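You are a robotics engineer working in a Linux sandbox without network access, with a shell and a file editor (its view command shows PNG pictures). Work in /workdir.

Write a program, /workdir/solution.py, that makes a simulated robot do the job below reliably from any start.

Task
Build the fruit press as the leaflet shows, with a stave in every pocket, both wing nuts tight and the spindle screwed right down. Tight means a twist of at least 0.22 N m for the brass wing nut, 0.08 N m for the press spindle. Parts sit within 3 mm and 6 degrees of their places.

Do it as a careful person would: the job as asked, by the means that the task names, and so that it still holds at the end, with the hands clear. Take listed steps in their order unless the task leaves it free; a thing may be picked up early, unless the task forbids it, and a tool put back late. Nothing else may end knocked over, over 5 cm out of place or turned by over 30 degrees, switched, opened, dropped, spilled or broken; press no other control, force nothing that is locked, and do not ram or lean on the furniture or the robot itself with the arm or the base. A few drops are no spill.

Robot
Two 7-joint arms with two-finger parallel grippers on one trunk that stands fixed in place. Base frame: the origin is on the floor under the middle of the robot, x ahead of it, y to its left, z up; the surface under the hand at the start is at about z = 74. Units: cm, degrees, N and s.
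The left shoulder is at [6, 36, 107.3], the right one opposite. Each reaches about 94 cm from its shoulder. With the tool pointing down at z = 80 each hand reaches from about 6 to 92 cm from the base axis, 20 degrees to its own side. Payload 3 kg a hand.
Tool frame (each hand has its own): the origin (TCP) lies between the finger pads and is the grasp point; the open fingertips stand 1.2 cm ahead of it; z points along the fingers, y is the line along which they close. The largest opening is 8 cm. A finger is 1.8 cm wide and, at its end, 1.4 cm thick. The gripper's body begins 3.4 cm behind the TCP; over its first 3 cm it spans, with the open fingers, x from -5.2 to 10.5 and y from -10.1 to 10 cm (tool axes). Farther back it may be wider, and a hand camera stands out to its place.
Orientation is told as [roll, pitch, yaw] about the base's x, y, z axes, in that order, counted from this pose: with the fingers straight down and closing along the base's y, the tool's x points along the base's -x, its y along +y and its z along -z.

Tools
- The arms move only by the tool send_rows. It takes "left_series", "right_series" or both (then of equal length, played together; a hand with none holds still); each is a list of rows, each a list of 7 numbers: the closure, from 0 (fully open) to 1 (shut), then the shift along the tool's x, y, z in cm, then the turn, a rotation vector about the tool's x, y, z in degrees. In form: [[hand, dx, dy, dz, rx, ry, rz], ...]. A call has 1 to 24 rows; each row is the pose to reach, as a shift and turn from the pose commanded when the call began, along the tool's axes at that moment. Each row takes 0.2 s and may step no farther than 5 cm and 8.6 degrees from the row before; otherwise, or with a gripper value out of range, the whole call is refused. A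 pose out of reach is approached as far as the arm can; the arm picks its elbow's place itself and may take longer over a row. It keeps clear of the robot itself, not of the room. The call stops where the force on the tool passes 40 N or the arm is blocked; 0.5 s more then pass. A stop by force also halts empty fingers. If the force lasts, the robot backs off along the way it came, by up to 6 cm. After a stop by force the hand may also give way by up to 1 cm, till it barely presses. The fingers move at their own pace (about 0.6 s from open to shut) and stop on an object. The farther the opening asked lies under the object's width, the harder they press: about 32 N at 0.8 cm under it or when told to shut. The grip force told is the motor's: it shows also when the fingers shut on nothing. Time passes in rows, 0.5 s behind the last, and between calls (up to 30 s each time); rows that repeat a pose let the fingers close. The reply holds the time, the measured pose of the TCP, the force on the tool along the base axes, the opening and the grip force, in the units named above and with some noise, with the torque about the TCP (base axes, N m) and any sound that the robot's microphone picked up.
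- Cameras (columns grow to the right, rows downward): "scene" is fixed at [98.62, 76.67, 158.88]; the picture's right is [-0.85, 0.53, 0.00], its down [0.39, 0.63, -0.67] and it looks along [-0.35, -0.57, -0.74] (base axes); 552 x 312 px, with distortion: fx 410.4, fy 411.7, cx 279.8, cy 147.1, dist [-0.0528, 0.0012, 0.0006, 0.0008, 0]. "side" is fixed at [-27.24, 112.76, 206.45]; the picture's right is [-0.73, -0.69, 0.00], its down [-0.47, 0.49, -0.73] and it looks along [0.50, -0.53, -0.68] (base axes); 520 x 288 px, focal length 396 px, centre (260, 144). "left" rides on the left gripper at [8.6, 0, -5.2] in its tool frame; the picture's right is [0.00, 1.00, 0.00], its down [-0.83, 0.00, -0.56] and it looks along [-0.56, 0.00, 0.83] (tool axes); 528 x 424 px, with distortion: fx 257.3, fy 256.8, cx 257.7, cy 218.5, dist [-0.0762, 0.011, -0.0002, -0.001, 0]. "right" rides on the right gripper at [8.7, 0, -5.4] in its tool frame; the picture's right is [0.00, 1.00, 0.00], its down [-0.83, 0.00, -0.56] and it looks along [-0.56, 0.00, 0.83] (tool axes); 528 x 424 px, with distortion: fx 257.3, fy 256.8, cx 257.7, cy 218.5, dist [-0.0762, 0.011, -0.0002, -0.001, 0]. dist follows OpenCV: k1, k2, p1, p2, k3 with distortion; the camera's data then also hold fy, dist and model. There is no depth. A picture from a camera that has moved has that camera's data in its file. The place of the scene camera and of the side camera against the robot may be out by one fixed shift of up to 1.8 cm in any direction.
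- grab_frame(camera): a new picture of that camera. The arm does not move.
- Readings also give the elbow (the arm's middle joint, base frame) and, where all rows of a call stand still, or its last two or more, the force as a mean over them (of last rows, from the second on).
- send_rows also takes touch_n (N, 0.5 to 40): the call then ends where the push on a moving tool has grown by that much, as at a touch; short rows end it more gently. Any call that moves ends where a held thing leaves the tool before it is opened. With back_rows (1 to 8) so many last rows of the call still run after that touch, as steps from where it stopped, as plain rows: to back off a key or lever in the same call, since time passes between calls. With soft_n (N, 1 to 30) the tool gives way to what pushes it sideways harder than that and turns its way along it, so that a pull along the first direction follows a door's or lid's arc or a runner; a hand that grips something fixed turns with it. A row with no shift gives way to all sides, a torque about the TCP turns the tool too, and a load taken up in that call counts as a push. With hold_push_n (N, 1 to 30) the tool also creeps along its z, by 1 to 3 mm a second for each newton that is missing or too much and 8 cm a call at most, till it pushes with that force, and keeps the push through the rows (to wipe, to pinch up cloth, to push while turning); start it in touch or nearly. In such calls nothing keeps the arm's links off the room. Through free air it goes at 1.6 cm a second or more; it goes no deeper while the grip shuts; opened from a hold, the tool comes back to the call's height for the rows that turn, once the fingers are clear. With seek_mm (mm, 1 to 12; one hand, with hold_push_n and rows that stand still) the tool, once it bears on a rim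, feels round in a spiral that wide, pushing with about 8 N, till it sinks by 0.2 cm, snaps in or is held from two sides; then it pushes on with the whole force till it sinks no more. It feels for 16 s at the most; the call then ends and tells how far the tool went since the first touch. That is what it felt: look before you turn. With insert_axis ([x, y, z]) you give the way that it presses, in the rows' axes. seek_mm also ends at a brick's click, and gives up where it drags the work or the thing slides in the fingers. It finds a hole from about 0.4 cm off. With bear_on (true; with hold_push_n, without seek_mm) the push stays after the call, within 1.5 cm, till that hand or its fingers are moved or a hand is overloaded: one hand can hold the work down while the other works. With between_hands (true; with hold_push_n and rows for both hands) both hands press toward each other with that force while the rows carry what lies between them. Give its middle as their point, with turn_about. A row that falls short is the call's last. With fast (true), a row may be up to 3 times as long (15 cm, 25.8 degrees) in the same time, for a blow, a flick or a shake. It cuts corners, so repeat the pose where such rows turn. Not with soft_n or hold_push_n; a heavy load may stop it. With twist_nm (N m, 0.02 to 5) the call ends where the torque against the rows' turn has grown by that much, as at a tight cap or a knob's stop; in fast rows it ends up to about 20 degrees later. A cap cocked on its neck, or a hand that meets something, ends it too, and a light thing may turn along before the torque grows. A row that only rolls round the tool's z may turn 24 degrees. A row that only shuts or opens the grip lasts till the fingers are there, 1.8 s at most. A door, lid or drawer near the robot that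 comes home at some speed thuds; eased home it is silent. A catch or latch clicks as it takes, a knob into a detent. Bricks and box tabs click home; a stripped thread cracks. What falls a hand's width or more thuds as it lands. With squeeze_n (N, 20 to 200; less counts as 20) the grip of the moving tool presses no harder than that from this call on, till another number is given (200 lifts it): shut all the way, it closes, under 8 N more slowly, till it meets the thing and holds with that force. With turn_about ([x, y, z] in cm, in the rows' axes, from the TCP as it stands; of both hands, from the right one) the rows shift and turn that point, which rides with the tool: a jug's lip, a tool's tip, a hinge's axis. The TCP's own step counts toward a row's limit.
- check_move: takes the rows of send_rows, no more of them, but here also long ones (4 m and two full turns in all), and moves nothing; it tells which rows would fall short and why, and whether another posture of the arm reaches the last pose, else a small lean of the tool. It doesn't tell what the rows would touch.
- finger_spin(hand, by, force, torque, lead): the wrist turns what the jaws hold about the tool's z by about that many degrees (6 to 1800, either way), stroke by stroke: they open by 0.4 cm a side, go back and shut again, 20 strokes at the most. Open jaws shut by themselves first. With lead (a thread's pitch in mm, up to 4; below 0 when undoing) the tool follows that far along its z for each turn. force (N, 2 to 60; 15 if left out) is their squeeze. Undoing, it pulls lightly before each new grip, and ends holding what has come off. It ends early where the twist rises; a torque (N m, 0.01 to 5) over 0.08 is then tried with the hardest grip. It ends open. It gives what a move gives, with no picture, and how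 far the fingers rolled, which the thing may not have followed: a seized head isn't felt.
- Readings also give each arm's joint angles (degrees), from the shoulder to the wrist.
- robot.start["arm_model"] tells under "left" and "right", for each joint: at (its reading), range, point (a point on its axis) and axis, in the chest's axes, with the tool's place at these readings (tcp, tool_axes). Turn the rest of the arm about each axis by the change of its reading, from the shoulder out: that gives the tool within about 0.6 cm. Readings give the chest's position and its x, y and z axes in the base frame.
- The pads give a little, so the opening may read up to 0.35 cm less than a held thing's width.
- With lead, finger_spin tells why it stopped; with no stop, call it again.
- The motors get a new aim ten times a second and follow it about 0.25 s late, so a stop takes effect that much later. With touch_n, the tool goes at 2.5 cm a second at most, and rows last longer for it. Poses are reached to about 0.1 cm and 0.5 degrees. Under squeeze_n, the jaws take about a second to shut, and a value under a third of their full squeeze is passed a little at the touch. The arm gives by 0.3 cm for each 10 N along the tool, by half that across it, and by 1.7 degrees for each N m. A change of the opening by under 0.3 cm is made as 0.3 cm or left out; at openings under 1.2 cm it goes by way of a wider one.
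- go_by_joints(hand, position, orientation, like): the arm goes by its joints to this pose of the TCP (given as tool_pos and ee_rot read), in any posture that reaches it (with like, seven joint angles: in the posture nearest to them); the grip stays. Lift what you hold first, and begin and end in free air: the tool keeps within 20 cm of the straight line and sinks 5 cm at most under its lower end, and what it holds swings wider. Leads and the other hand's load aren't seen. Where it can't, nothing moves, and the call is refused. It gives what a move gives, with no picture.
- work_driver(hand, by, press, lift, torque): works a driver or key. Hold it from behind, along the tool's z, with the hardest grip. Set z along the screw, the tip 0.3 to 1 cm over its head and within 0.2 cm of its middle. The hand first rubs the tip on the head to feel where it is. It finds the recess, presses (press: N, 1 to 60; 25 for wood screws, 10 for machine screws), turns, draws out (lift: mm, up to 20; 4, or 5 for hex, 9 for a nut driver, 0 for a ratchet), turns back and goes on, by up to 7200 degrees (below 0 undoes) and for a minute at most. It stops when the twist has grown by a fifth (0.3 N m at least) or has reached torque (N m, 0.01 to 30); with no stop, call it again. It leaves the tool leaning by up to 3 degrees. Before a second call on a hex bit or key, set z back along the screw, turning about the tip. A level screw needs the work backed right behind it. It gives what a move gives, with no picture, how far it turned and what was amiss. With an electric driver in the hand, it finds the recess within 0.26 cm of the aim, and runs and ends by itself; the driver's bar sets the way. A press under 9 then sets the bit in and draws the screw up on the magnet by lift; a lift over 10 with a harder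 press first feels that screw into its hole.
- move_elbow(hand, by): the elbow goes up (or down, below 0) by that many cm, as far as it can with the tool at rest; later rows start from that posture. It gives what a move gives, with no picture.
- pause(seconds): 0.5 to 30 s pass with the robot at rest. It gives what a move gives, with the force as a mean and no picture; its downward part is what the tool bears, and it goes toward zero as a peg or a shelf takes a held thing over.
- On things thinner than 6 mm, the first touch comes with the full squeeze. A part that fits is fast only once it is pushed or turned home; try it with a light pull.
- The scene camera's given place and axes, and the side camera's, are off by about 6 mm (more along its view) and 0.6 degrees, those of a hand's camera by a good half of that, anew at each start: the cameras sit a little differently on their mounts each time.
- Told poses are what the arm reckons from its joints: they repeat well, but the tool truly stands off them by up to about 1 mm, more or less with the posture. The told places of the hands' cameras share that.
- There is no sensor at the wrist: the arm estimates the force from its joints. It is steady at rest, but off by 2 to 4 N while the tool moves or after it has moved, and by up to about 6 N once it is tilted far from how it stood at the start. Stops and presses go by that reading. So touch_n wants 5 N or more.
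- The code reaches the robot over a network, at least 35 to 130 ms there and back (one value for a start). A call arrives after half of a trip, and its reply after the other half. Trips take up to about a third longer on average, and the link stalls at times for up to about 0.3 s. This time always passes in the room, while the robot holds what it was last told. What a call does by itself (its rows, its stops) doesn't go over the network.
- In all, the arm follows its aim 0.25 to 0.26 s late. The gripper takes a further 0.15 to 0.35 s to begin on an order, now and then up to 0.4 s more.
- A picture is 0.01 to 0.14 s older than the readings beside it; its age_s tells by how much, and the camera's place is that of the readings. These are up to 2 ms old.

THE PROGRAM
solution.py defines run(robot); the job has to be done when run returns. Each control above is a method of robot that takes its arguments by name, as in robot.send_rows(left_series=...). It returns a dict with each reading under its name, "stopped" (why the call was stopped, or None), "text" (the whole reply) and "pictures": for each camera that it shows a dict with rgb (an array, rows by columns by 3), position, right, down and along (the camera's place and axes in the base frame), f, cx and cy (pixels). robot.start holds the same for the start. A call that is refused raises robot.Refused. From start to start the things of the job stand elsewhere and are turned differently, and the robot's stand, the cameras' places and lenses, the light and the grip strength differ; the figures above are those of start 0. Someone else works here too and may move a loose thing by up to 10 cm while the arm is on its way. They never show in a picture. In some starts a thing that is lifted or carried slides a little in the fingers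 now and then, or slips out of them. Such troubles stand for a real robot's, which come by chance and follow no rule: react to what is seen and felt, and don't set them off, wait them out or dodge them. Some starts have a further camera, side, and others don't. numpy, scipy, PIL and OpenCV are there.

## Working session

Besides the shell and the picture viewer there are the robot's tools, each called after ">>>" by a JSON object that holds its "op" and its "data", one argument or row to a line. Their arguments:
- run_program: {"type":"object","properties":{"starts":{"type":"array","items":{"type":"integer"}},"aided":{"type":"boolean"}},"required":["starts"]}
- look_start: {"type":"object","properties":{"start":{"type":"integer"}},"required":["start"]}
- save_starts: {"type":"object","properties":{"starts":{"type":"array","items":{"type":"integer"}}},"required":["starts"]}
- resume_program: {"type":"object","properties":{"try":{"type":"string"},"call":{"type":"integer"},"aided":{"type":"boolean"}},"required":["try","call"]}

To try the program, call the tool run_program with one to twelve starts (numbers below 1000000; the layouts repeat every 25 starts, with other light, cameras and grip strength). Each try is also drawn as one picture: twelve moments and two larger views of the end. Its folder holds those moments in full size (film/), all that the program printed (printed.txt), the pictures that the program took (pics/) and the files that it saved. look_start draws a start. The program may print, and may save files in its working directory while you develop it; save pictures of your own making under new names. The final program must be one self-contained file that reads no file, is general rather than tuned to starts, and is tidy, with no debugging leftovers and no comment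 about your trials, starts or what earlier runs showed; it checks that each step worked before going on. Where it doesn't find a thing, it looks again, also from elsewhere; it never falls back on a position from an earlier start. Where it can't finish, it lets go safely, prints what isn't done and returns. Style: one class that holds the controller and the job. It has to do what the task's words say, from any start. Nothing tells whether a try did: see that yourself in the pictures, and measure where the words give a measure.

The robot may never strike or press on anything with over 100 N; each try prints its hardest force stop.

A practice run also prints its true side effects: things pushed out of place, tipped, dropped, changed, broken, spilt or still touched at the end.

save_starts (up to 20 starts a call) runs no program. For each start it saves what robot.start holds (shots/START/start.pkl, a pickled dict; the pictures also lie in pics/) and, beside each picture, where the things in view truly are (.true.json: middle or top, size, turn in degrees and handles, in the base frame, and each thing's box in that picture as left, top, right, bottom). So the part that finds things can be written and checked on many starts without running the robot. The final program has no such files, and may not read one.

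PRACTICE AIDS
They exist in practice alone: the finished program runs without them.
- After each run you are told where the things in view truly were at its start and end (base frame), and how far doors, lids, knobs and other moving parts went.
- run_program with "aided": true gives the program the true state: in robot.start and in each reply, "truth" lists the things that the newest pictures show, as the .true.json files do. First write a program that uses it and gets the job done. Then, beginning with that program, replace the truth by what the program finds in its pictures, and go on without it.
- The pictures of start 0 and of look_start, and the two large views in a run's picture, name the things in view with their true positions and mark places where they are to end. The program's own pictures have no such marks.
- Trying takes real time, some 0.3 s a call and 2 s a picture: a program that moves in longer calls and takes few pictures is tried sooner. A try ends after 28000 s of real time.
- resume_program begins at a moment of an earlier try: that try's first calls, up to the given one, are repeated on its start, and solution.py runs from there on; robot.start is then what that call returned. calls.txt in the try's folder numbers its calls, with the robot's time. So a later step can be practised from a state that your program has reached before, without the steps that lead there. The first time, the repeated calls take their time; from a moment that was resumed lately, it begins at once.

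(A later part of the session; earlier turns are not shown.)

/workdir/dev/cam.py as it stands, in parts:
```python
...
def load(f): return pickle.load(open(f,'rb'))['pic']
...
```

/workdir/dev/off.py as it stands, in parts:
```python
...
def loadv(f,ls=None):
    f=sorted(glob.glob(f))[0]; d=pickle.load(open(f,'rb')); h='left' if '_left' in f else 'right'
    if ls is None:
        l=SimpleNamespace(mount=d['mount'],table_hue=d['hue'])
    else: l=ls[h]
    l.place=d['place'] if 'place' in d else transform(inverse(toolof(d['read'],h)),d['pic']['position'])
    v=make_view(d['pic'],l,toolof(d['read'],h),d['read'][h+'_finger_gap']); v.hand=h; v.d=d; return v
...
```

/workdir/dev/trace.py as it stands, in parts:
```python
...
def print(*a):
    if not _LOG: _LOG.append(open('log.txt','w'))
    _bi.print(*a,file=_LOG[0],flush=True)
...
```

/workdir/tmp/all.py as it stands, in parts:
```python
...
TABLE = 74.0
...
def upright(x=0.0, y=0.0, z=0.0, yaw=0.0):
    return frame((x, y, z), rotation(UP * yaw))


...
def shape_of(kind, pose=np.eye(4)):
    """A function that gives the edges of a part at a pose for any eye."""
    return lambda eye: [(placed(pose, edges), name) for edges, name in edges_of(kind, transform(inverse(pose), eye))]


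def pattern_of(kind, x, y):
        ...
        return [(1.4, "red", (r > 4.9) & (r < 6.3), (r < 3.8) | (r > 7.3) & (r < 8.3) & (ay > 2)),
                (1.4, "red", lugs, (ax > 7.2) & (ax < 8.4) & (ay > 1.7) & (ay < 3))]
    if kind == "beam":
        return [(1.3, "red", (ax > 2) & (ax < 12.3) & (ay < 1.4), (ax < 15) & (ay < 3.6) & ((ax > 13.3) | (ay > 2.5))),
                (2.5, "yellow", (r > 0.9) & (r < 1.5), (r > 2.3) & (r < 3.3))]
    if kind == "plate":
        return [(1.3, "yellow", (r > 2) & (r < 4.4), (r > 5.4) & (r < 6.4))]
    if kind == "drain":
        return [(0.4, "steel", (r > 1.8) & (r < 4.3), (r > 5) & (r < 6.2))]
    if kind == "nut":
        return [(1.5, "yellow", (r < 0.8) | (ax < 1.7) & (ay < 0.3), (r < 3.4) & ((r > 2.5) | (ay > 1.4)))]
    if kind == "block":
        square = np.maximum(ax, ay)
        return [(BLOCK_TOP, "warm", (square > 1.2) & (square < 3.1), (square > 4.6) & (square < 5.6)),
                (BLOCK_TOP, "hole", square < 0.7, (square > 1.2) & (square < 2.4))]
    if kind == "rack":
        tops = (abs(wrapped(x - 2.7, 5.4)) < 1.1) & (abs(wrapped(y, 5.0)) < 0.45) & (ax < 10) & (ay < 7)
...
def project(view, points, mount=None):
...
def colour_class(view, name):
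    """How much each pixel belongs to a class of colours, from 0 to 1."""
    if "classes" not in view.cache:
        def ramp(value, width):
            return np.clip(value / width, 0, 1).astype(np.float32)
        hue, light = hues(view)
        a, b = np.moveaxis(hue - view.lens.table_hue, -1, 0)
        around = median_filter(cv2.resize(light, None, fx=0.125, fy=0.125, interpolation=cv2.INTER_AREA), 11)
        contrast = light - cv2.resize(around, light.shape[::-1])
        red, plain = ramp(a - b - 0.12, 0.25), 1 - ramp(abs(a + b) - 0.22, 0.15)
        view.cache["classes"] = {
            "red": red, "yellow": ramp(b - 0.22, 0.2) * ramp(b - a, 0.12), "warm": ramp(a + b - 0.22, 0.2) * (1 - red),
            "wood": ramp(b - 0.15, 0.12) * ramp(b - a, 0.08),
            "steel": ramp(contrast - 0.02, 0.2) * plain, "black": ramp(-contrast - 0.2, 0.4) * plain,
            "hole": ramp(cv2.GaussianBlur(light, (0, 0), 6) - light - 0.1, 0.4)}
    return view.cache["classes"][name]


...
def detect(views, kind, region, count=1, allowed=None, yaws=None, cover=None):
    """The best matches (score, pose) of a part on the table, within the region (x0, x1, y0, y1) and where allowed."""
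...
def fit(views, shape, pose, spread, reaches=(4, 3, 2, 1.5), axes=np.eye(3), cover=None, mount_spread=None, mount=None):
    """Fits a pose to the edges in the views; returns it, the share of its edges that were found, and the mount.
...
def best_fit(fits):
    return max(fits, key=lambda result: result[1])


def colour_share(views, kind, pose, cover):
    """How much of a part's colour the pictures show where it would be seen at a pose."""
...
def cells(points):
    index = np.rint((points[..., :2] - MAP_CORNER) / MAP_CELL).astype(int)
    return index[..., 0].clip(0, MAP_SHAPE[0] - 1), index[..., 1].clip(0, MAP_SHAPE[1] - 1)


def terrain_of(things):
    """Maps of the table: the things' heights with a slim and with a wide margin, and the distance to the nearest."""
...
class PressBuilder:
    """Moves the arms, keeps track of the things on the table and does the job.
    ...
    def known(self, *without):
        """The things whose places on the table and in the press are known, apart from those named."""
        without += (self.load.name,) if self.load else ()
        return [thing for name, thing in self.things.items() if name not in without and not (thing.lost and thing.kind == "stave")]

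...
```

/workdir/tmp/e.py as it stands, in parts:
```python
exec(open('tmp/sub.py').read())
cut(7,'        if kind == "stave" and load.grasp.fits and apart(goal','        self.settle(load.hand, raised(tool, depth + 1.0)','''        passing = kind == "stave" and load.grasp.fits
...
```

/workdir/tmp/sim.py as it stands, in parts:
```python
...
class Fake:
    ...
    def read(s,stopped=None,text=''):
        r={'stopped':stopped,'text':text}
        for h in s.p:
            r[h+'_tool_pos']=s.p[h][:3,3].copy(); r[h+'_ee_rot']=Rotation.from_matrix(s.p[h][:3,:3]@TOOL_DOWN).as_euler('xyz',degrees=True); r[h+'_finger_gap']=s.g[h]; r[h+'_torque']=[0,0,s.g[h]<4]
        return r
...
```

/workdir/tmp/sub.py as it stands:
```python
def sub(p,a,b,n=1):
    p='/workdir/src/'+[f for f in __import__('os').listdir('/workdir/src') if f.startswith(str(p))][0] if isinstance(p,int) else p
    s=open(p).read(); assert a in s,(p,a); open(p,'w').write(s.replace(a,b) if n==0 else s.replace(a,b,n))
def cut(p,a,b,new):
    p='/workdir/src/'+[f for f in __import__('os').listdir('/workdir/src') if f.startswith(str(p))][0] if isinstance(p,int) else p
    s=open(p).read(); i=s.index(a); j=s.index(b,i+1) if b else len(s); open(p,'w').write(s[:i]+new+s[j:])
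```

```bash
cd /workdir && cat src/7_*.py src/8_*.py src/9_*.py
```

```text
    # ------------------------------------------------------------ handling

    def plan(self, name, goals, grasps=None, pose=None, terrain=None):
        """The easiest way to take a thing from its pose to one of the goals, or None."""
        thing, terrain = self.things[name], terrain or self.terrain(name)
        pose = thing.pose if pose is None else pose
        picks = [(grasp.cost + awkwardness(hand, pose @ grasp.tool, grasp.opening, terrain), hand, grasp)
                 for hand in SHOULDERS for grasp in grasps or grasps_of(thing.kind)]
        best = SimpleNamespace(cost=math.inf)
        for cost, hand, grasp in sorted(picks, key=lambda pick: pick[0]):
            if cost >= best.cost:
                break
            for goal in goals:
                total = cost + awkwardness(hand, goal @ grasp.tool, grasp.width + 0.7, terrain)
                if total < best.cost:
                    best = SimpleNamespace(cost=total, hand=hand, grasp=grasp, goal=goal)
        return best if best.cost < math.inf else None

    def takeable(self, name, terrain):
        thing = self.things[name]
        return any(awkwardness(hand, thing.pose @ grasp.tool, grasp.opening, terrain) < math.inf
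                   for grasp in grasps_of(thing.kind) for hand in SHOULDERS)

    def take(self, name, plan):
        """Looks at the thing from just above its grasp, grips it and, unless it sits on its thread, lifts it.

        A part may lean on its thread; the fingers close about the thread's axis, which rights it.
        """
        thing, hand, grasp = self.things[name], plan.hand, plan.grasp
        self.opening[hand] = 8.0
        planned = thing.pose @ grasp.tool
        self.travel(hand, raised(planned, 6.5))
        self.confirm("rack" if thing.carrier == "rack" else name, self.look(hand))
        tool = thing.pose @ grasp.tool
        if apart(tool, planned) > 2.5 or np.linalg.norm(rotvec(inverse(planned) @ tool)) > 25:
            raise RuntimeError(f"the {name} does not lie as it did")
        if thing.carrier == "pan" and apart(tool, planned) < 1:
            tool = tool @ frame(transform(inverse(tool), planned[:3, 3]) * (0, 1, 0))
        self.grip(hand, grasp.opening)
        if self.move(hand, raised(tool, 3), 1.8) or self.lower(hand, tool, 10, 0.5) > 0.3:
            self.move(hand, raised(tool, 7))
            grasp.cost, thing.misses = grasp.cost + 2, thing.misses + 1
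            raise RuntimeError(f"the hand met something above the {name}")
        self.settle(hand, tool, within=0.07)
        if abs(self.grip(hand, 0) - grasp.width + 0.1) > 0.35:
            self.grip(hand, grasp.opening)
            self.move(hand, raised(tool, 7))
            thing.misses += 1
            self.lose(name, f"the fingers missed the {name}")
        hold = inverse(self.tool(hand)) @ thing.pose
        hold[1, 3] = inverse(grasp.tool)[1, 3]
        carrier, thing.carrier = thing.carrier, None
        self.load = SimpleNamespace(name=name, hand=hand, hold=hold, grasp=grasp)
        if carrier != "pan":
            self.move(hand, raised(tool, HUB_BOTTOM + 0.8 if carrier == "block" else 3), 0.8)
        if carrier in (None, "block"):
            self.carry_clear(hand, 9 if carrier else 0)

    def carry_clear(self, hand, off_block):
        """Carries a load low, and round what is in the way, inward from the table's edge and that far off the spindle's block.

        Should it slip later, it then neither falls to the floor nor knocks the block over.
        """
        start, terrain, ways = self.aim[hand], self.terrain(), []
        for lift, aside, inward in itertools.product((0, 2.7), range(-15, 16, 3), range(0, 16, 2)):
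            lifted, corner, end = (frame(shift) @ start for shift in ((0, 0, lift), (0, aside, lift), (inward, aside, lift)))
            if end[0, 3] > self.front + 10 and apart(end, self.things["block"].pose) >= off_block:
                onward = apart(end, self.things["pan"].pose) * bool(off_block)
                ways.append((6 * lift + abs(aside) + 0.7 * (inward + onward), lift, lifted, corner, end))
        for _, lift, lifted, corner, end in sorted(ways, key=lambda way: way[0]):
            if apart(end, start) < 1:
                return
            along, inward = self.path(hand, lifted, corner, 1.0), self.path(hand, corner, end, 1.0)
            if (all(slack(hand, pose) > 0 and self.clearances(hand, pose, terrain.slim).min() > 0.3 for pose in along + inward)
                    and all(self.headroom(hand, pose, terrain) > 0.6 + lift for pose in inward)):
                self.follow(hand, [lifted] + along + inward)
                return

    def let_go(self, rise=4.0):
        """Opens the fingers a little and takes the hand straight up."""
        load, self.load = self.load, None
        self.things[load.name].pose = self.tool(load.hand) @ load.hold
        self.grip(load.hand, self.gap(load.hand) + 0.8)
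        self.move(load.hand, raised(self.aim[load.hand], rise), 1.5)

    def free_spots(self, name, *terrains):
        """Poses on the table with room for a thing, the handiest first."""
        thing = self.things[name]
        rest = resting(thing.kind, thing.pose)
        points = transform(rest, SOLIDS[thing.kind])[:, :2]
        middle = (points.min(0) + points.max(0)) / 2
        radius = np.linalg.norm(points - middle, axis=1).max()
        spots = np.array([(x, y) for x in np.arange(self.front + radius + 2, 88, 4.0)
                          for y in np.arange(self.sides[0] + radius, self.sides[1] - radius, 4.0)])
        room = np.min([terrain.distance[cells(spots)] for terrain in terrains], 0) - radius
        stretch = np.hypot(spots[:, 0] - SHOULDERS["left"][0], abs(spots[:, 1]) - SHOULDERS["left"][1])
        cost = (4 * np.maximum(8 - room, 0) + 4 * np.maximum(stretch - 70, 0) + 3 * np.maximum(self.front + 12 - spots[:, 0], 0)
                + np.linalg.norm(spots - middle, axis=1))
        turns = range(0, 360 if lean_of(rest) > 30 else max(1, SYMMETRY.get(thing.kind, 360)), 45)
        return [upright(*spots[k], 0, turn) @ upright(*-middle) @ rest
                for k in np.argsort(cost) if room[k] > 1.5 and stretch[k] < 77 + radius for turn in turns]

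    def nearby_spots(self, name, terrain):
        """Poses on the table a short way off a thing, those with the most room first."""
        kind, spots = self.things[name].kind, []
        for dx, dy in itertools.product(range(-10, -1, 2), range(-10, 11, 2)):
            spot = frame((dx, dy, 0)) @ resting(kind, self.things[name].pose)
            points = transform(spot, SOLIDS[kind])
            spots.append((min(terrain.distance[cells(points)].min(), points[:, 0].min() - self.front), spot))
        return [spot for room, spot in sorted(spots, key=lambda spot: -spot[0]) if room > 1]

    def set_down(self, goal):
        """Puts the load on the table."""
        hand = self.load.hand
        self.travel(hand, raised(goal @ inverse(self.load.hold), 2.0))
        self.lower(hand, raised(goal @ inverse(self.load.hold), -0.8), 6)
        name = self.load.name
        self.let_go()
        self.things[name].pose = goal

    def put_back(self):
        """Puts the load where it was taken from; it has to be found anew after that."""
        if self.load:
            thing = self.things[self.load.name]
            self.set_down(thing.pose)
            thing.lost = True

    def fetch(self, name, goals, grasps=None):
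        """Takes a thing so that it can be brought to one of the goals, and returns that goal.

        Where no such hold can be had, it first moves the thing to a better place.
        """
        if self.load and self.load.name == name and (self.load.grasp.fits or not grasps):
            terrain, release = self.terrain(), inverse(self.load.hold)
            costs = [awkwardness(self.load.hand, goal @ release, self.load.grasp.width + 0.7, terrain) for goal in goals]
            if min(costs) < math.inf:
                return goals[np.argmin(costs)]
        self.put_back()
        if self.things[name].lost:
            raise RuntimeError(f"the {name} has to be found first")
        if not self.things[name].carrier and not self.takeable(name, self.terrain(name)) and not self.make_room(name):
            self.drag_clear(name)
        plan = self.plan(name, goals, grasps)
        if plan is None:
            if not self.bring_near(name, goals, grasps) and not self.things[name].carrier:
                self.drag_clear(name)
            plan = self.plan(name, goals, grasps)
        if plan is None:
            self.lose(name, f"the {name} can't be reached")
        self.take(name, plan)
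        return plan.goal

    def bring_near(self, name, goals, grasps, later=None):
        """Moves a thing to where it can be taken to a goal, with the table as it is or will be later; tells whether it could."""
        now, choices = self.terrain(name), []
        if not self.takeable(name, now):
            return False
        turns = [upright(yaw=yaw) for yaw in range(0, 360, SYMMETRY.get(self.things[name].kind, 360) or 30)]
        spots = self.free_spots(name, now, later or now)[:800] + ([] if later or not goals else self.nearby_spots(name, now))
        for count, spot in enumerate(spots):
            onward = self.plan(name, goals or [spot], grasps, spot, later or now)
            plan = onward and self.plan(name, [spot @ turn for turn in turns], terrain=now)
            if plan:
                choices.append((plan.cost + onward.cost + count / 60, count, plan))
            if choices and count > choices[0][1] + 40:
                break
        if choices:
            plan = min(choices)[2]
            self.take(name, plan)
            self.set_down(plan.goal)
        return bool(choices)

    def make_room(self, name):
        """Moves a loose part away that keeps the hands off a thing; tells whether it could."""
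        loose = [other for other in SEATS if other != name and not self.things[other].carrier and not self.things[other].lost]
        return any(self.takeable(name, self.terrain(name, other)) and self.bring_near(other, None, None) for other in loose)

    def presses(self, name, terrain):
        """The ways to set shut fingers on top of a thing, as pairs of hand and pose, the easiest first.

        They have to bridge a nut's wings, for a finger that comes between them sticks there.
        """
        thing, presses, alone = self.things[name], [], terrain_of([self.things[name]])
        points = transform(thing.pose, SOLIDS[thing.kind])
        for k, spot in enumerate(transform(thing.pose, PRESS_SPOTS[thing.kind])):
            spot[2] = points[np.linalg.norm(points[:, :2] - spot[:2], axis=1) < 1.2, 2].max()
            for hand, yaw, pitch in itertools.product(SHOULDERS, range(0, 360, 15), (0, 20, 35, 45, 52, -15, -30)):
                tool = tool_at(spot + UP * (heading(abs(pitch)) @ (1.2, 0.9, 0)), yaw, pitch)
                sticks = thing.kind == "nut" and (pitch > 35 or abs(wrapped(yaw - yaw_of(thing.pose), 180)) < 55)
                if not sticks and awkwardness(hand, raised(tool, 1.0), 0.0, alone) < math.inf:
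                    forearm = forearm_points(hand, tool)
                    cramped = max(0.0, 5 - (forearm[:, 2] - terrain.wide[cells(forearm)]).min())
                    presses.append((min(k, 1) + abs(pitch) / 15 + 2 * cramped + awkwardness(hand, tool, 0.0, terrain), hand, tool))
        return [press[1:] for press in sorted(presses, key=lambda press: press[0]) if press[0] < math.inf]

    def plan_drag(self, name):
        """A hand, its pose on top of a thing, and a free shift to where the thing can be taken; or None."""
        thing, terrain = self.things[name], self.terrain(name)
        points, presses = transform(thing.pose, SOLIDS[thing.kind]), self.presses(name, terrain)

        def clashes(shift):
            x, y, z = (points + shift).T
            return ((terrain.slim[cells(points + shift)] > z + 0.3) | (x < self.front + 1) | (y < self.sides[0]) | (y > self.sides[1])).sum()

        best, choice = math.inf, None
        for length, angle in itertools.product(range(4, 26, 3), range(0, 360, 15)):
            way = np.arange(length + 1)[:, None] * heading(angle)
            if length / 3 >= best or max(map(clashes, way)) > clashes(way[0]):
                continue
            plans = [self.plan(name, [pose], pose=pose, terrain=terrain) for pose in (frame(shift) @ thing.pose for shift in way[[-3, -1]])]
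            cost = length / 3 + max(plan.cost if plan else math.inf for plan in plans)
            for hand, tool in presses if cost < best else ():
                if all(awkwardness(hand, frame(shift) @ tool, 0.0, terrain) < math.inf for shift in way):
                    best, choice = cost, (hand, tool, way[-1])
                    break
        return choice

    def drag_clear(self, name):
        """Drags a thing that no grasp reaches out into the open."""
        if not self.inspect(name, 2):
            self.lose(name, f"the {name} is not where it was seen")
        plan = self.plan_drag(name)
        if plan is None:
            self.lose(name, f"the {name} is boxed in")
        hand, tool, shift = plan
        self.travel(hand, raised(tool, 1.5))
        self.grip(hand, 0)
        if 0.15 < self.lower(hand, raised(tool, -0.7), 6, 0.1) < 1.45:
            self.move(hand, frame(shift) @ self.aim[hand], 0.6, free=False, hold_push_n=8)
            self.shift(name, frame((self.tool(hand) - tool)[:3, 3] * (1, 1, 0)) @ self.things[name].pose)
        self.aim[hand] = self.tool(hand)
        self.move(hand, raised(self.aim[hand], 4), 1.5)
        self.grip(hand, 8)
        if not self.inspect(name, 3):
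            self.lose(name, f"the {name} did not follow the fingers")

    def present(self, base, seat, height, aside=(0, 0, 0)):
        """Brings the load above its seat in the base's frame, and measures both the load and the base from there.

        A camera that looks nearly level sees too little of the pan to measure it.
        """
        hand, pose = self.load.hand, self.things[base].pose
        above, stands = raised(pose @ seat @ inverse(self.load.hold), height), []
        outward, level = heading(yaw_of(above) + 180), above[2, :3] @ CAMERA_AXIS > -0.4
        for side in (1, -1, 0) if base == "pan" and not level else ():
            tool = frame(side * pose[:3, :3] @ aside) @ above
            beyond = (transform(tool, CAMERA) - pose[:3, 3]) @ outward
            stands.append(frame(outward * max(0.0, 7 - beyond)) @ tool)
        self.travel(hand, next((tool for tool in stands if slack(hand, tool) > 0.5), above))
        view = self.look(hand)
        if not self.measure_load(view):
            raise RuntimeError(f"the {self.load.name} is not seen in the fingers")
        if base != "pan" or not level:
            self.confirm(base, view)

    def insert(self, goal, depth, force):
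        """Lowers the load into a close fit of that depth; tells whether it went in, and draws it back if not.
< truncated lines 258-360 >
...n.pose @ grasp.tool, 13))
        self.confirm("pan", self.look(hand))
        self.opening[hand] = grasp.opening
        self.settle(hand, raised(pan.pose @ grasp.tool, 12))
        self.move(hand, raised(pan.pose @ grasp.tool, 3))
        if self.lower(hand, pan.pose @ grasp.tool, 10, 0.5) > 0.3:
            self.move(hand, raised(self.aim[hand], 12))
            self.lose("pan", "the hand met something above the pan")
        self.grip(hand, opening)
        self.move(hand, raised(self.aim[hand], lift), 0.3, free=False)
        steps = math.ceil(max(apart(pan.pose, goal) / 0.8, abs(wrapped(yaw_of(goal) - yaw_of(pan.pose))) / 3))
        hold = inverse(pan.pose) @ self.aim[hand]
        self.follow(hand, [between(pan.pose, goal, k / steps) @ hold for k in range(1, steps + 1)], free=False)
        self.move(hand, raised(self.aim[hand], -lift), 0.3, free=False)
        moved = self.tool(hand) @ inverse(grasp.tool)
        self.shift("pan", upright(*moved[:2, 3], TABLE, yaw_of(moved)))
        self.grip(hand, grasp.opening)
        self.move(hand, raised(self.aim[hand], 13))
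        self.find("pan")

    def prepare_pan(self):
        """Slides the pan into reach, calibrates the cameras on it and measures the other things anew."""
        for _ in range(3):
            if self.place_pan():
                break
        for hand in SHOULDERS:
            self.calibrate(hand)
        for name in ("beam", "hoop", "rack", "plate", "drain"):
            self.measure(name, self.first_views)
        for name in ("block", "first nut", "second nut", "spindle"):
            if not self.inspect(name, 2):
                self.find(name)

    def seats(self, name):
        return [self.things["pan"].pose @ seat for seat in SEATS[name]]

    def terrain_at(self, name):
        """The table as it will be at a part's turn, with the parts before it in the press."""
        before = list(SEATS)[:list(SEATS).index(name)]
        return terrain_of(self.known(name, *before) + [SimpleNamespace(kind=self.things[part].kind, pose=self.seats(part)[0]) for part in before])

    def spindle_seats(self, base, depth):
        """The spindle's poses that deep in its block, or in the beam's nut on the pan."""
        top = BLOCK_TOP if base == "block" else POST_SHOULDER + BUSH_TOP
        return [self.things[base].pose @ upright(z=top - depth, yaw=yaw) for yaw in range(0, 360, 15)]

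    def lay_out(self):
        """While there is still room, moves each part that the growing press would box in."""
        self.put_back()
        for name in 2 * ("first nut", "second nut", "spindle") + ("beam", "plate", "hoop"):
            thing, later = self.things[name], self.terrain_at(name)
            lying = name == "spindle" and lean_of(thing.pose) > 45
            goals, grasps = (self.spindle_seats("pan", SPINDLE_FOOT), None) if lying else (self.seats(name), fitting_grasps(thing.kind))
            if self.plan(name, goals, grasps, terrain=later) or (lying or thing.kind not in THREADS) and self.takeable(name, later):
                continue
            if name == "spindle" and not lying:
                self.turn_in_block(later)
            else:
                self.bring_near(name, goals, grasps, later)

    def stand(self, name, base, goals, depth, full_depth):
        """Stands a part in a hole of the base, lowering it till it bears; a leaning hand draws back before it rises."""
        kind, holder = self.things[name].kind, self.things[base]
        seat = inverse(holder.pose) @ self.fetch(name, goals)
        hand = self.load.hand
        for x, y in SEARCH:
            self.present(base, seat, depth + 3)
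            if self.insert(holder.pose @ seat @ upright(0.15 * x, 0.15 * y), depth, 6):
                self.lower(hand, raised(self.aim[hand], depth - full_depth - 0.1), 6, 0.1)
                self.load = None
                self.note(name, kind, raised(holder.pose @ seat, depth - full_depth), base)
                self.grip(hand, 5.0)
                if lean_of(self.aim[hand]) > 10:
                    self.move(hand, frame(-4.5 * heading(bearing(self.aim[hand][:3, 2]))) @ self.aim[hand], 0.4)
                return self.move(hand, raised(self.aim[hand], 6))
        raise RuntimeError(f"the {name} does not go into the {base}")

    def turn_in_block(self, later):
        """Sets the standing spindle into its block anew, turned so that it can later be taken by its top."""
        goals = [goal for goal, rest in zip(self.spindle_seats("block", SPINDLE_FOOT), self.spindle_seats("block", HUB_BOTTOM))
                 if self.plan("spindle", self.seats("spindle"), fitting_grasps("spindle"), rest, later)]
        if self.plan("spindle", goals):
            self.stand("spindle", "block", goals, SPINDLE_FOOT, HUB_BOTTOM)

    def choose_stave(self, name):
        """Gives the name to the loose stave that is easiest to have; tells whether that one can go straight into its pocket."""
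        self.put_back()
        loose = sorted((thing for thing in self.known() if thing.kind == "stave" and thing.carrier != "pan"), key=lambda thing: thing.misses)
        strays = [thing for thing in loose if not thing.carrier]
        for thing in strays:
            if self.gap_to(["pan"], transform(thing.pose, SOLIDS["stave"])) < 1:
                self.bring_near(thing.name, None, None)
        ready = next((thing for thing in loose if self.plan(thing.name, self.seats(name), fitting_grasps("stave"))), None)
        named = self.things[name]
        chosen = ready or max(strays, key=lambda thing: self.takeable(thing.name, self.terrain(thing.name)), default=named)
        named.name, chosen.name = chosen.name, name
        self.things.update({thing.name: thing for thing in (named, chosen)})
        return bool(ready)

    def ready_stave(self, name):
        """Sees to it that the stave of that name stands upright: when only fallen ones are left, one is stood in the rack."""
        held = self.load and self.load.name == name
        if self.load.grasp.fits if held else self.fitted(name) or self.choose_stave(name):
            return
        if not held and not self.things[name].lost and not self.inspect(name, 3):
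            self.lose(name, f"the {name} is not where it was seen")
        depth, others = 1.2, [thing.name for thing in self.known(name) if thing.kind == "stave"]
        goals = [raised(pose, RACK_TOP - RACK_FLOOR - depth) @ flip for base, pose in self.homes(name)
                 if base == "rack" and self.gap_to(others, pose[None, :3, 3]) > 2 for flip in STAVE_FLIPS]
        self.stand(name, "rack", goals, depth, RACK_TOP - RACK_FLOOR)
        if not self.find(name) or not self.things[name].carrier:
            raise RuntimeError(f"the {name} does not stand in the rack")

    def fit_part(self, name):
        """Fetches a part, lowers it into its seat and lets go; where it lands on a rim, it tries a little aside."""
        pan, kind = self.things["pan"], self.things[name].kind
        if kind == "stave":
            self.ready_stave(name)
        if self.fitted(name):
            return
        height, depth, force = {"drain": (5, PAN_RIM - PAN_FLOOR, 8), "stave": (14, PAN_RIM - PAN_FLOOR, 8), "hoop": (7, HOOP_LIP, 8),
                                "plate": (12, 7.0, 8), "beam": (6, POST_TIP - POST_SHOULDER, 12)}[kind]
        seat = inverse(pan.pose) @ self.fetch(name, self.seats(name), fitting_grasps(kind))
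        hand, aside = self.load.hand, (0, -8, 0) if kind == "beam" else 3 / POCKET_RADIUS * seat[:3, 3] * (1, 1, 0)
        for x, y in SEARCH:
            self.present("pan", seat, height, aside)
            if self.insert(pan.pose @ seat @ upright(0.12 * x, 0.12 * y), depth, force):
                self.let_go()
                self.note(name, kind, pan.pose @ seat, "pan")
                if not self.shown_at(name, pan.pose @ seat, [self.look(hand)])[1]:
                    self.lose(name, f"the {name} is not seen in its place")
                return
        raise RuntimeError(f"the {name} does not go in")

    def right_nut(self, name):
        """Takes a nut that lies on its side by the tips of its wings, and tips it so far that it settles on its foot."""
        goals = [raised(spot @ frame(axes=rotation((-78, 0, 0))), 0.4) for spot in self.free_spots(name, self.terrain(name))[:80]]
        goal = self.fetch(name, goals)
        self.travel(self.load.hand, goal @ inverse(self.load.hold))
        self.let_go()
        if not self.find(name) or lean_of(self.things[name].pose) > 30:
            raise RuntimeError(f"the {name} does not stand on its foot")

    def fasten(self, name):
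        thing = self.things[name]
        if name == "spindle" and (not self.load.grasp.fits if self.load else lean_of(thing.pose) > 45):
            if not self.load and not self.inspect("pan"):
                self.lose("pan", "the pan is not where it was seen")
            self.stand(name, "pan", self.spindle_seats("pan", SPINDLE_FOOT), SPINDLE_FOOT, THREAD_DEPTH)
        elif not self.load and not thing.lost and lean_of(thing.pose) > 30:
            self.right_nut(name)
        self.screw_down(name, self.start_thread(name))

    def start_thread(self, name):
        """Sets a threaded part on its mate, unless it stands there already, and gets its thread to catch; returns the hand."""
        thing, pan, start = self.things[name], self.things["pan"], SEATS[name][0]
        seated, depth = self.fitted(name), THREADS[thing.kind].depth
        self.fetch(name, self.seats(name), fitting_grasps(thing.kind))
        hand = self.load.hand
        if seated:
            place = upright(*(pan.pose @ start)[:2, 3], thing.pose[2, 3], yaw_of(thing.pose))
            self.move(hand, place @ inverse(self.load.hold), 0.15, free=False)
            if self.catch_thread(name, place):
                return hand
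        seat = start @ upright(yaw=STROKE_START - wrist_of(hand, pan.pose @ start @ inverse(self.load.hold))[1])
        for x, y in SEARCH:
            self.present("pan", seat, depth + 3.5)
            if self.insert(pan.pose @ seat @ upright(0.12 * x, 0.12 * y), depth, 6) and self.catch_thread(name, pan.pose @ start):
                return hand
        raise RuntimeError(f"the thread of the {name} does not catch")

    def catch_thread(self, name, place):
        """Turns a threaded part under a light push and pulls at it: if it holds, it is noted at that place, and if not, it is lifted off."""
        hand, kind = self.load.hand, self.things[name].kind
        self.roll(hand, max(10.0, wrist_of(hand, self.aim[hand])[1] - STROKE_END), 15, hold_push_n=5, twist_nm=0.6)
        self.aim[hand] = self.tool(hand)
        self.send(hand, [np.eye(4)] * 2)
        if self.move(hand, raised(self.aim[hand], 1.0), 0.1, free=False, touch_n=9):
            yaw, self.load = yaw_of(self.tool(hand) @ self.load.hold), None
            self.note(name, kind, upright(*place[:3, 3], yaw), "pan")
            return True
        self.move(hand, raised(self.aim[hand], THREADS[kind].depth + 1), 0.5, free=False)
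        return False

    def screw_down(self, name, hand):
        """Turns a part half a turn at a time till it is snug, then in small steps till it holds its twist.

        Between strokes the fingers rise over its handle.
        """
        thing, twist = self.things[name], 0.0
        grasp, thread = grasps_of(thing.kind)[0], THREADS[thing.kind]

        def check(sound, trouble):
            if not sound:
                self.grip(hand, 4.5)
                self.move(hand, raised(self.aim[hand], 5))
                self.things["pan"].lost = True
                self.lose(name, trouble)

        for _ in range(30):
            stroke = 20 + (wrist_of(hand, thing.pose @ grasp.tool)[1] - STROKE_END - 20) % 180
            self.grip(hand, 4.5)
            if thread.rise:
                self.move(hand, raised(self.aim[hand], thread.rise))
            self.roll(hand, wrist_of(hand, self.aim[hand])[1] - STROKE_END - stroke)
            self.settle(hand, tool_at(transform(thing.pose, grasp.tool[:3, 3]), yaw_of(self.aim[hand])), within=0.08)
            check(abs(self.grip(hand, 0) - grasp.width + 0.1) < 0.4, f"the fingers missed the {name}")
            snug = twist > 0.15 or self.roll(hand, stroke, 10, twist_nm=0.33)
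            sunk = thread.pitch * (stroke + STROKE_END - wrist_of(hand, self.tool(hand))[1]) / 360
            thing.pose = upright(*thing.pose[:2, 3], max(TABLE + thread.home, thing.pose[2, 3] - sunk), yaw_of(self.tool(hand)))
            check("force on the tool" not in self.reading["text"], f"the {name} pushed the hand aside")
            for _ in range(5 * snug):
                twist = self.try_twist(hand)
                thing.pose = upright(*thing.pose[:3, 3], yaw_of(self.tool(hand)))
                if twist > thread.twist:
                    check(thing.pose[2, 3] - TABLE - thread.home < 3 * thread.pitch, f"the {name} is tight before it is down")
                    print(f"The {name} holds a twist of {twist:.2f} N m.")
                    return self.move(hand, raised(self.aim[hand], 5))
                self.grip(hand, 0)
        raise RuntimeError(f"the {name} does not get tight")

    def try_twist(self, hand):
        """Turns on a little and opens the fingers; the fall of the torque and the arm's springing back both tell the twist that was held."""
        self.roll(hand, 6, 2)
        torque, wound = self.reading[hand + "_torque"][2], self.tool(hand)
        self.grip(hand, 4.5)
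        return (torque - self.reading[hand + "_torque"][2] + rotvec(inverse(wound) @ self.tool(hand))[2] / ARM_GIVE) / 2

    def attempt(self, step, *arguments):
        """Does a step; after a mishap it finds again what was lost and starts the step anew. Tells whether it worked."""
        for tries in range(9):
            try:
                for hand in SHOULDERS:
                    if self.swivel(hand) > 75:
                        self.park(hand)
                if tries % 4 == 3:
                    self.put_back()
                for name in [name for name, thing in self.things.items() if thing.lost and tries]:
                    self.find(name)
                step(*arguments)
                return True
            except (RuntimeError, self.robot.Refused) as trouble:
                print(f"Trouble: {trouble}.")
        return False

    def withdraw(self):
        self.put_back()
        for hand in SHOULDERS:
            self.park(hand)

    def build(self):
        ready = all(self.attempt(step) for step in (self.survey, self.prepare_pan, self.lay_out))
        undone = list(SEATS)
        while ready and undone and self.attempt(self.fasten if self.things[undone[0]].kind in THREADS else self.fit_part, undone[0]):
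            print(f"The {undone.pop(0)} is in place.")
        self.attempt(self.withdraw)
        print(f"Not done: {', '.join(undone)}." if undone else "The press is built.")


def run(robot):
    PressBuilder(robot).build()
```

```bash
cd /workdir && sed -n 255,276p src/7_*.py; sed -n 1,85p src/8_*.py; cat src/5_*.py
```

```text
    def insert(self, goal, depth, force):
        """Lowers the load into a close fit of that depth; tells whether it went in, and draws it back if not.

        A stave first has to pass its neighbours. If it meets the rim too early or too late, it hangs that much lower or
        higher in the fingers than was thought.
        """
        load, tool = self.load, goal @ inverse(self.load.hold)
        kind = self.things[load.name].kind
        passing = kind == "stave" and load.grasp.fits
        self.travel(load.hand, raised(tool, STAVE + 1.5 if passing else depth + 2.2))
        if passing and self.lower(load.hand, raised(tool, STAVE - 1), force, 0.5) > 0.3:
            self.move(load.hand, raised(tool, STAVE + 2))
            return False
        self.settle(load.hand, raised(tool, depth + 1.0), load.hold[2, 3])
        left = self.lower(load.hand, raised(tool, -0.3), force) - 0.3
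        if left <= (0.3 if kind == "hoop" else min(0.8, depth / 2)):
            return True
        if kind == "stave" and 0.25 < abs(left - depth) < 1.5:
            load.hold = inverse(tool) @ raised(goal, depth - left)
        self.move(load.hand, raised(self.aim[load.hand], max(0.0, depth - left) + 1.0), 0.5, free=False)
        return False
    # ------------------------------------------------------------ the job

    def pan_room(self, pose, terrain):
        outline = SOLIDS["pan"][SOLIDS["pan"][:, 2] == 0][::6]
        points = transform(pose, outline)
        return terrain.distance[cells(points)].min(), points[:, 0].min() - self.front

    def workplace(self, cleared=()):
        """The easiest slide of the pan to where the left hand reaches every pocket, the right hand both posts, and the
        loose parts can still be taken; those named are to be cleared out of its way. None if there is no such slide."""
        pan, others, with_pan = self.things["pan"].pose, self.terrain("pan", *cleared), self.terrain(*cleared)

        def cost(pose):
            posts = transform(pose, [(POST, 0, 0), (-POST, 0, 0)])
            right = np.linalg.norm((posts - SHOULDERS["right"])[:, :2], axis=1).max()
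            left = np.linalg.norm((pose[:3, 3] - SHOULDERS["left"])[:2]) + POCKET_RADIUS
            room, edge = self.pan_room(pose, others)
            if max(right, left) > 78.5 or edge < 0.5:
                return math.inf
            return (0.4 * max(0, right - 73) ** 2 + 0.4 * max(0, left - 73) ** 2 + 0.5 * max(0, 6 - room) ** 2 + max(0, 3 - edge) ** 2
                    + 0.25 * apart(pose, pan) + abs(wrapped(yaw_of(pose) - yaw_of(pan))) / 20 + 3 * (pose is not pan))

        goals = [pan] + [nudged(pan, np.r_[dx, dy, 0, 0, 0, turn])
                         for dx in range(-26, 5, 2) for dy in range(-16, 13, 2) for turn in range(-90, 91, 15)]
        costs, tight = np.array([cost(goal) for goal in goals]), min(1.5, self.pan_room(pan, others)[0] - 0.2)
        holds = [(grasp.cost + awkwardness(hand, pan @ grasp.tool, grasp.opening, with_pan), hand, grasp)
                 for hand in SHOULDERS for grasp in grasps_of("pan")]
        holds = sorted((hold for hold in holds if hold[0] < math.inf), key=lambda hold: hold[0])
        loose = [name for name in SEATS if not self.things[name].carrier and name not in cleared and self.takeable(name, self.terrain("pan", name))]
        for k in np.argsort(costs)[:min(400, (costs < 40).sum())]:
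            way = [between(pan, goals[k], share) for share in np.linspace(0, 1, 16)]
            if min(self.pan_room(pose, others)[0] for pose in way) < tight:
                continue
            hold = next((hold for hold in holds if all(awkwardness(hold[1], pose @ hold[2].tool, 6.0, others) < 5 for pose in way[::3])), None)
            if k and not hold:
                continue
            moved = SimpleNamespace(kind="pan", pose=goals[k])
            blocked = next((name for name in loose if not self.takeable(name, terrain_of(self.known("pan", name, *cleared) + [moved]))), None)
            if not blocked:
                return SimpleNamespace(hold=hold if k else None, goal=goals[k], way=way, cost=costs[k])
            loose.sort(key=lambda name: name != blocked)
        return None

    def draw_pan_in(self):
        """Pulls the pan by the near side of its wall, when it is too far off for a hand to get in between its posts."""
        pan, others, with_pan, pulls = self.things["pan"].pose, self.terrain("pan"), self.terrain(), []
        for angle in range(15, 360, 30):
            goal = pan @ frame(5 * heading(angle))
            for hand in SHOULDERS:
                for yaw in (angle + 90, angle - 90):
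                    grasp = SimpleNamespace(tool=tool_at(6.0 * heading(angle) + (PAN_RIM - 0.05) * UP, yaw), opening=5.0)
                    cost = awkwardness(hand, pan @ grasp.tool, grasp.opening, with_pan) + max(0.0, 3 - self.pan_room(goal, others)[0])
                    pulls.append((cost - slack(hand, goal @ grasp.tool) / 4, hand, grasp, goal))
        cost, hand, grasp, goal = min(pulls, key=lambda pull: pull[0])
        if cost == math.inf:
            raise RuntimeError("the pan can't be reached")
        self.slide_pan(hand, grasp, goal, 0.0, 0.6)

    def place_pan(self):
        """Takes the pan towards its workplace; tells whether it stood there already."""
        if not self.takeable("pan", self.terrain()):
            self.draw_pan_in()
        plan = self.workplace()
        if plan is None or plan.cost > 20:
            small = ("first nut", "second nut", "spindle")
            plan = self.workplace(small) or plan
            if plan is None:
                raise RuntimeError("there is no place for the pan that both hands reach")
            swept = [SimpleNamespace(kind="pan", pose=pose) for pose in plan.way]
            distance = terrain_of(swept).distance
            for name in small:
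                if distance[cells(transform(self.things[name].pose, SOLIDS[self.things[name].kind]))].min() < 4:
                    self.calibrate("right")
                    if not self.bring_near(name, None, None, terrain_of(self.known(name) + swept)):
                        raise RuntimeError(f"the {name} is in the pan's way")
        if plan.hold:
            self.slide_pan(*plan.hold[1:], plan.goal, 8.0, 1.0)
        return not plan.hold

    def slide_pan(self, hand, grasp, goal, opening, lift):
        """Slides the pan with the fingers spread in its well or shut on its wall, taking much of its weight off the table."""
        pan = self.things["pan"]
        self.opening[hand] = 8.0
        self.travel(hand, raised(pan.pose @ grasp.tool, 13))
        self.confirm("pan", self.look(hand))

class PressBuilder:
    """Moves the arms, keeps track of the things on the table and does the job.

    A step that finds that something went wrong raises RuntimeError; it is then tried again from a new look.
    """

    def __init__(self, robot):
        self.robot, self.reading = robot, robot.start
        self.aim = {hand: self.tool(hand) for hand in SHOULDERS}
        self.opening = {hand: 8.0 for hand in SHOULDERS}
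        self.lens = {hand: SimpleNamespace(place=transform(inverse(self.tool(hand)), robot.start["pictures"][hand]["position"]),
                                           mount=np.zeros(6), calibrated=False, table_hue=None) for hand in SHOULDERS}
        self.things = {}
        self.load = None
        self.front = self.sides = self.first_views = None

    # ------------------------------------------------------------ arms

    def tool(self, hand):
        axes = Rotation.from_euler("xyz", self.reading[hand + "_ee_rot"], degrees=True).as_matrix()
        return frame(self.reading[hand + "_tool_pos"], axes @ TOOL_DOWN)

    def gap(self, hand):
        return self.reading[hand + "_finger_gap"]

    def send(self, hand, steps, **options):
        """One call of rows, given as poses in the frame of the present aim; returns why it stopped."""
        rows = [[1 - self.opening[hand] / 8, *step[:3, 3].tolist(), *rotvec(step).tolist()] for step in steps]
        self.reading = self.robot.send_rows(**{hand + "_series": rows}, **options)
        return self.reading["stopped"] or ("out of reach" if "out of reach" in self.reading["text"] else None)

    def follow(self, hand, poses, free=True, **options):
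        """Takes the tool through closely spaced poses; returns why it stopped early, or None.

        In free air half of the error that remains is taken into the aim, so that the next move makes up for it.
        """
        while poses:
            start = self.aim[hand]
            steps = [inverse(start) @ pose for pose in poses[:24]]
            count = next((k for k, step in enumerate(steps) if np.linalg.norm(rotvec(step)) > 100), len(steps))
            stopped = self.send(hand, steps[:count], **options)
            reached, poses = poses[count - 1], poses[count:]
            if not stopped:
                self.aim[hand] = between(reached, self.tool(hand), 0.5) if free else reached
            elif "touch_n" in options and apart(start, reached) < 0.2:
                self.aim[hand] = raised(reached, self.tool(hand)[2, 3] - reached[2, 3])
            else:
                self.aim[hand] = self.tool(hand)
            self.check_load(hand)
            if stopped:
                return stopped
        return None

    def check_load(self, hand):
        """Notices when the load has left the fingers; it is then to be looked for below the hand."""
        if self.load and self.load.hand == hand and (self.gap(hand) < 0.15 or "left the tool" in self.reading["text"]):
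            thing, last = self.things[self.load.name], self.tool(hand) @ self.load.hold
            thing.pose = upright(*(last - thing.pose)[:2, 3]) @ thing.pose
            self.load, self.opening[hand] = None, 8.0
            self.lose(thing.name, f"the {thing.name} slipped out of the fingers")

    def path(self, hand, start, end, step=4.4):
        """Poses from start to end along a straight line, turning the way round that the wrist allows."""
        def wrist_yaw(pose):
            natural = bearing(pose[:3, 3] - SHOULDERS[hand]) + WRIST_MIDDLE[hand] + wrist_of(hand, pose)[1]
            return natural + wrapped(yaw_of(pose) - natural)
        first, last = wrist_yaw(start), wrist_yaw(end)
        level = [frame(pose[:3, 3], rotation(-UP * yaw) @ pose[:3, :3]) for pose, yaw in ((start, first), (end, last))]
        turn = math.hypot(last - first, np.linalg.norm(rotvec(level[1] @ inverse(level[0]))))
        count = max(1, math.ceil(np.linalg.norm(end[:3, 3] - start[:3, 3]) / step), math.ceil(turn / 7))
        return [nudged(between(*level, share), np.r_[0, 0, 0, UP * (first + share * (last - first))])
                for share in np.arange(1, count + 1) / count]

    def move(self, hand, pose, step=4.4, **options):
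        return self.follow(hand, self.path(hand, self.aim[hand], pose, step), **options)

    def settle(self, hand, pose, lever=0.0, within=0.045):
        """Goes to a nearby pose and corrects till a point that far ahead of the TCP is where it should be."""
        for _ in range(4):
            if self.move(hand, pose):
                raise RuntimeError("the hand was stopped on its way")
            miss = transform(self.tool(hand), UP * lever) - transform(pose, UP * lever)
            if np.linalg.norm(miss[:2]) < within:
                break

    def lower(self, hand, pose, force=8, step=0.25):
        """Goes straight down towards the pose till it touches; returns how far above it the tool stands."""
        self.move(hand, pose, step, free=False, touch_n=force)
        return self.tool(hand)[2, 3] - pose[2, 3]

    def roll(self, hand, angle, step=23, **options):
        """Turns the tool about its own axis, clockwise as it looks; tells whether it was stopped."""
        count = max(1, math.ceil(abs(angle) / step))
        rows = [[1 - self.opening[hand] / 8, 0, 0, 0, 0, 0, angle * k / count] for k in range(1, count + 1)]
        self.reading = self.robot.send_rows(**{hand + "_series": rows}, **options)
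        self.aim[hand] = self.tool(hand) if self.reading["stopped"] else self.aim[hand] @ upright(yaw=angle)
        return bool(self.reading["stopped"])

    def grip(self, hand, opening):
        self.opening[hand] = min(opening, 8.0)
        self.send(hand, [np.eye(4)])
        return self.gap(hand)

    def clearances(self, hand, tool, heights):
        """How far each point of the hand and its load is above a map of heights."""
        points = arm_points(hand, tool, max(self.opening[hand], self.gap(hand)))
        if self.load and self.load.hand == hand:
            points = np.vstack([points, transform(tool @ self.load.hold, SOLIDS[self.things[self.load.name].kind][::7])])
        return points[:, 2] - np.maximum(heights[cells(points)], TABLE)

    def headroom(self, hand, tool, terrain):
        return self.clearances(hand, tool, terrain.wide).min()

    def travel(self, hand, goal):
        """Up, across above everything on the way, and down to the goal."""
        self.park("left" if hand == "right" else "right")
        self.go(hand, goal)

    def go(self, hand, goal):
        terrain = self.terrain()
        for _ in range(3):
            start = self.aim[hand]
            way = [start] + self.path(hand, start, goal)
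            for _ in range(2):
                needed = max(pose[2, 3] + 2.0 - self.headroom(hand, pose, terrain) for pose in way)
                way = [within_reach(hand, raised(pose, max(0.0, needed - pose[2, 3]))) for pose in way]
            across = [pose for a, b in zip(way, way[1:]) for pose in self.path(hand, a, b, 4.6)]
            poses = self.path(hand, start, way[0]) + way[:1] + across + way[-1:] + self.path(hand, way[-1], goal)
            stopped = self.follow(hand, poses)
            if not stopped:
                return
            if stopped != "out of reach":
                break
        raise RuntimeError(f"the {hand} hand was stopped on its way: {stopped}")

    def swivel(self, hand):
        """How far the upper arm has rolled; as that grows, the shoulder runs out of range."""
        return abs(self.reading[hand + "_joint angles"][2])

    def park(self, hand):
        """Takes a hand out of the way, and there brings its elbow back up."""
        rest = tool_at((40, SHOULDERS[hand][1] * 1.35, 103), 0)
        if apart(self.aim[hand], rest) > 1:
            self.go(hand, rest)
        if self.swivel(hand) > 25:
            with contextlib.suppress(self.robot.Refused):
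                self.reading = self.robot.go_by_joints(hand=hand, position=rest[:3, 3].tolist(), orientation=[0, 0, 0], like=ELBOW_UP)
                self.aim[hand] = self.tool(hand) if self.reading["stopped"] else rest
                self.check_load(hand)
```

```bash
cd /workdir && cat > tmp/e1.py <<'EOF'
exec(open('tmp/sub.py').read())
sub(3,'''            "hole": ramp(cv2.GaussianBlur(light, (0, 0), 6) - light - 0.1, 0.4)}''','''            "ridge": ramp(light - cv2.GaussianBlur(light, (0, 0), 3) - 0.02, 0.06) * plain,
            "hole": ramp(cv2.GaussianBlur(light, (0, 0), 6) - light - 0.1, 0.4)}''')
sub(2,'''        return [(0.4, "steel", (r > 1.8) & (r < 4.3), (r > 5) & (r < 6.2))]''','''        return [(0.4, "steel", (r > 1.8) & (r < 4.3), (r > 5) & (r < 6.2)), (0.4, "ridge", (r > 3.7) & (r < 4.4), (r > 4.8) & (r < 6))]''')
EOF
python3 tmp/e1.py
cat > tmp/r6.py <<'EOF'
exec(open('/workdir/dev/off.py').read())
runs=sorted(glob.glob('runs/06[0-3]_*')+glob.glob('runs/05[3789]_*')+glob.glob('runs/04[4589]_*'))[int(sys.argv[1])::2]
rng=np.random.default_rng(0); out=[]
for run in runs:
    got=0
    for f in sorted(glob.glob(run+'/v0[1-5]*.pkl')):
        try: d=pickle.load(open(f,'rb'))
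        except Exception: continue
        th=d['things']
        if 'drain' not in th or th['drain'].carrier or d['load']: 
            if 'drain' in th and th['drain'].carrier: break
            continue
        T=[t for t in d['truth'] or [] if 'drain' in t['name']]
        if not T: continue
        c=np.array(T[0]['centre']); v=loadv(f); dist=np.linalg.norm(v.told[:3,3]-c)
        px=project(v,c[None])[0]
        if dist>33 or np.linalg.norm(px-v.centre)>130 or np.linalg.norm(th['drain'].pose[:2,3]-c[:2])>2: continue
        b=PressBuilder.__new__(PressBuilder); b.load=None; b.front=d['front']; b.things=th
        def stats(p):
            cover=b.cover(p,'drain')
            pose,share,_=best_fit(fit([v],shape_of('drain'),p,(1,1,0,0,0,0),(26,18,12,8,5,3,2,1.5)[first:],cover=cover) for first in (4,2,0))
            x,y=pose[:2,3]
            sc=detect([v],'drain',(x-0.5,x+0.6,y-0.5,y+0.6))[0][0]
            return [share,colour_share([v],'drain',pose,cover),sc]
        out.append((f,1,stats(th['drain'].pose)))
        dm=terrain_of(b.known()).distance; k=0
        for _ in range(60):
            q=c[:2]+rng.uniform(-16,16,2); p=upright(*q,TABLE); px=project(v,p[None,:3,3])[0]
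            if dm[cells(q[None])][0]>5.5 and q[0]>b.front+5 and q[0]<100 and np.linalg.norm(px-v.centre)<170:
                out.append((f,0,stats(p))); k+=1
                if k==3: break
        got+=1
        if got==2: break
pickle.dump(out,open(f'tmp/r6_{sys.argv[1]}.pkl','wb'))
EOF
time (python3 tmp/r6.py 0 & sleep 2; python3 tmp/r6.py 1; wait)
python3 - <<'EOF'
import pickle,numpy as np
np.set_printoptions(precision=2,suppress=True,linewidth=170)
o=pickle.load(open('/workdir/tmp/r6_0.pkl','rb'))+pickle.load(open('/workdir/tmp/r6_1.pkl','rb'))
for t in (1,0):
    A=np.array([s for f,k,s in o if k==t]); print(t,len(A)); print(np.percentile(A,[0,1,5,25,50,75,95,99,100],axis=0).T)
T=[(s,f) for f,k,s in o if k==1]
for j in range(3): print([(np.round(s,2).tolist(),f[5:]) for s,f in sorted(T,key=lambda x:x[0][j])[:4]])
F=[(s,f) for f,k,s in o if k==0]
for j in range(3): print([(np.round(s,2).tolist(),f[5:]) for s,f in sorted(F,key=lambda x:-x[0][j])[:4]])
EOF
```

```text
1 157
[[0.53 0.59 0.72 0.9  0.95 0.98 1.   1.   1.  ]
 [0.28 0.3  0.33 0.42 0.51 0.58 0.62 0.63 0.63]
 [0.44 0.48 0.54 0.6  0.63 0.66 0.7  0.71 0.72]]
0 403
[[ 0.    0.    0.    0.    0.12  0.3   0.44  0.53  0.59]
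 [ 0.    0.    0.    0.    0.01  0.04  0.18  0.43  0.69]
 [-0.1  -0.06 -0.02 -0.    0.    0.01  0.04  0.14  0.34]]
[([0.53, 0.35, 0.61], '048_start56/v042_left.pkl'), ([0.59, 0.35, 0.59], '045_start54/v019_left.pkl'), ([0.6, 0.37, 0.58], '059_start116/v031_left.pkl'), ([0.6, 0.3, 0.58], '061_start127/v035_left.pkl')]
[([0.73, 0.28, 0.55], '048_start67/v055_left.pkl'), ([0.6, 0.3, 0.58], '061_start127/v035_left.pkl'), ([0.97, 0.3, 0.62], '044_start45/v047_left.pkl'), ([0.97, 0.32, 0.62], '061_start120/v034_left.pkl')]
[([0.98, 0.33, 0.44], '061_start133/v015_left.pkl'), ([1.0, 0.59, 0.45], '059_start123/v025_right.pkl'), ([1.0, 0.48, 0.5], '057_start83/v019_left.pkl'), ([1.0, 0.48, 0.5], '053_start83/v019_left.pkl')]
[([0.59, 0.06, 0.02], '061_start134/v030_left.pkl'), ([0.56, 0.04, 0.01], '063_start134/v030_left.pkl'), ([0.55, 0.25, 0.05], '044_start45/v047_left.pkl'), ([0.53, 0.02, 0.0], '059_start118/v034_left.pkl')]
[([0.52, 0.69, 0.2], '048_start71/v036_left.pkl'), ([0.5, 0.61, 0.19], '059_start121/v034_left.pkl'), ([0.33, 0.55, 0.17], '057_start96/v034_left.pkl'), ([0.47, 0.46, 0.34], '049_start74/v039_left.pkl')]
[([0.47, 0.46, 0.34], '049_start74/v039_left.pkl'), ([0.52, 0.69, 0.2], '048_start71/v036_left.pkl'), ([0.5, 0.61, 0.19], '059_start121/v034_left.pkl'), ([0.33, 0.55, 0.17], '057_start96/v034_left.pkl')]
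real	1m37.279s
user	1m41.918s
sys	0m3.371s
```

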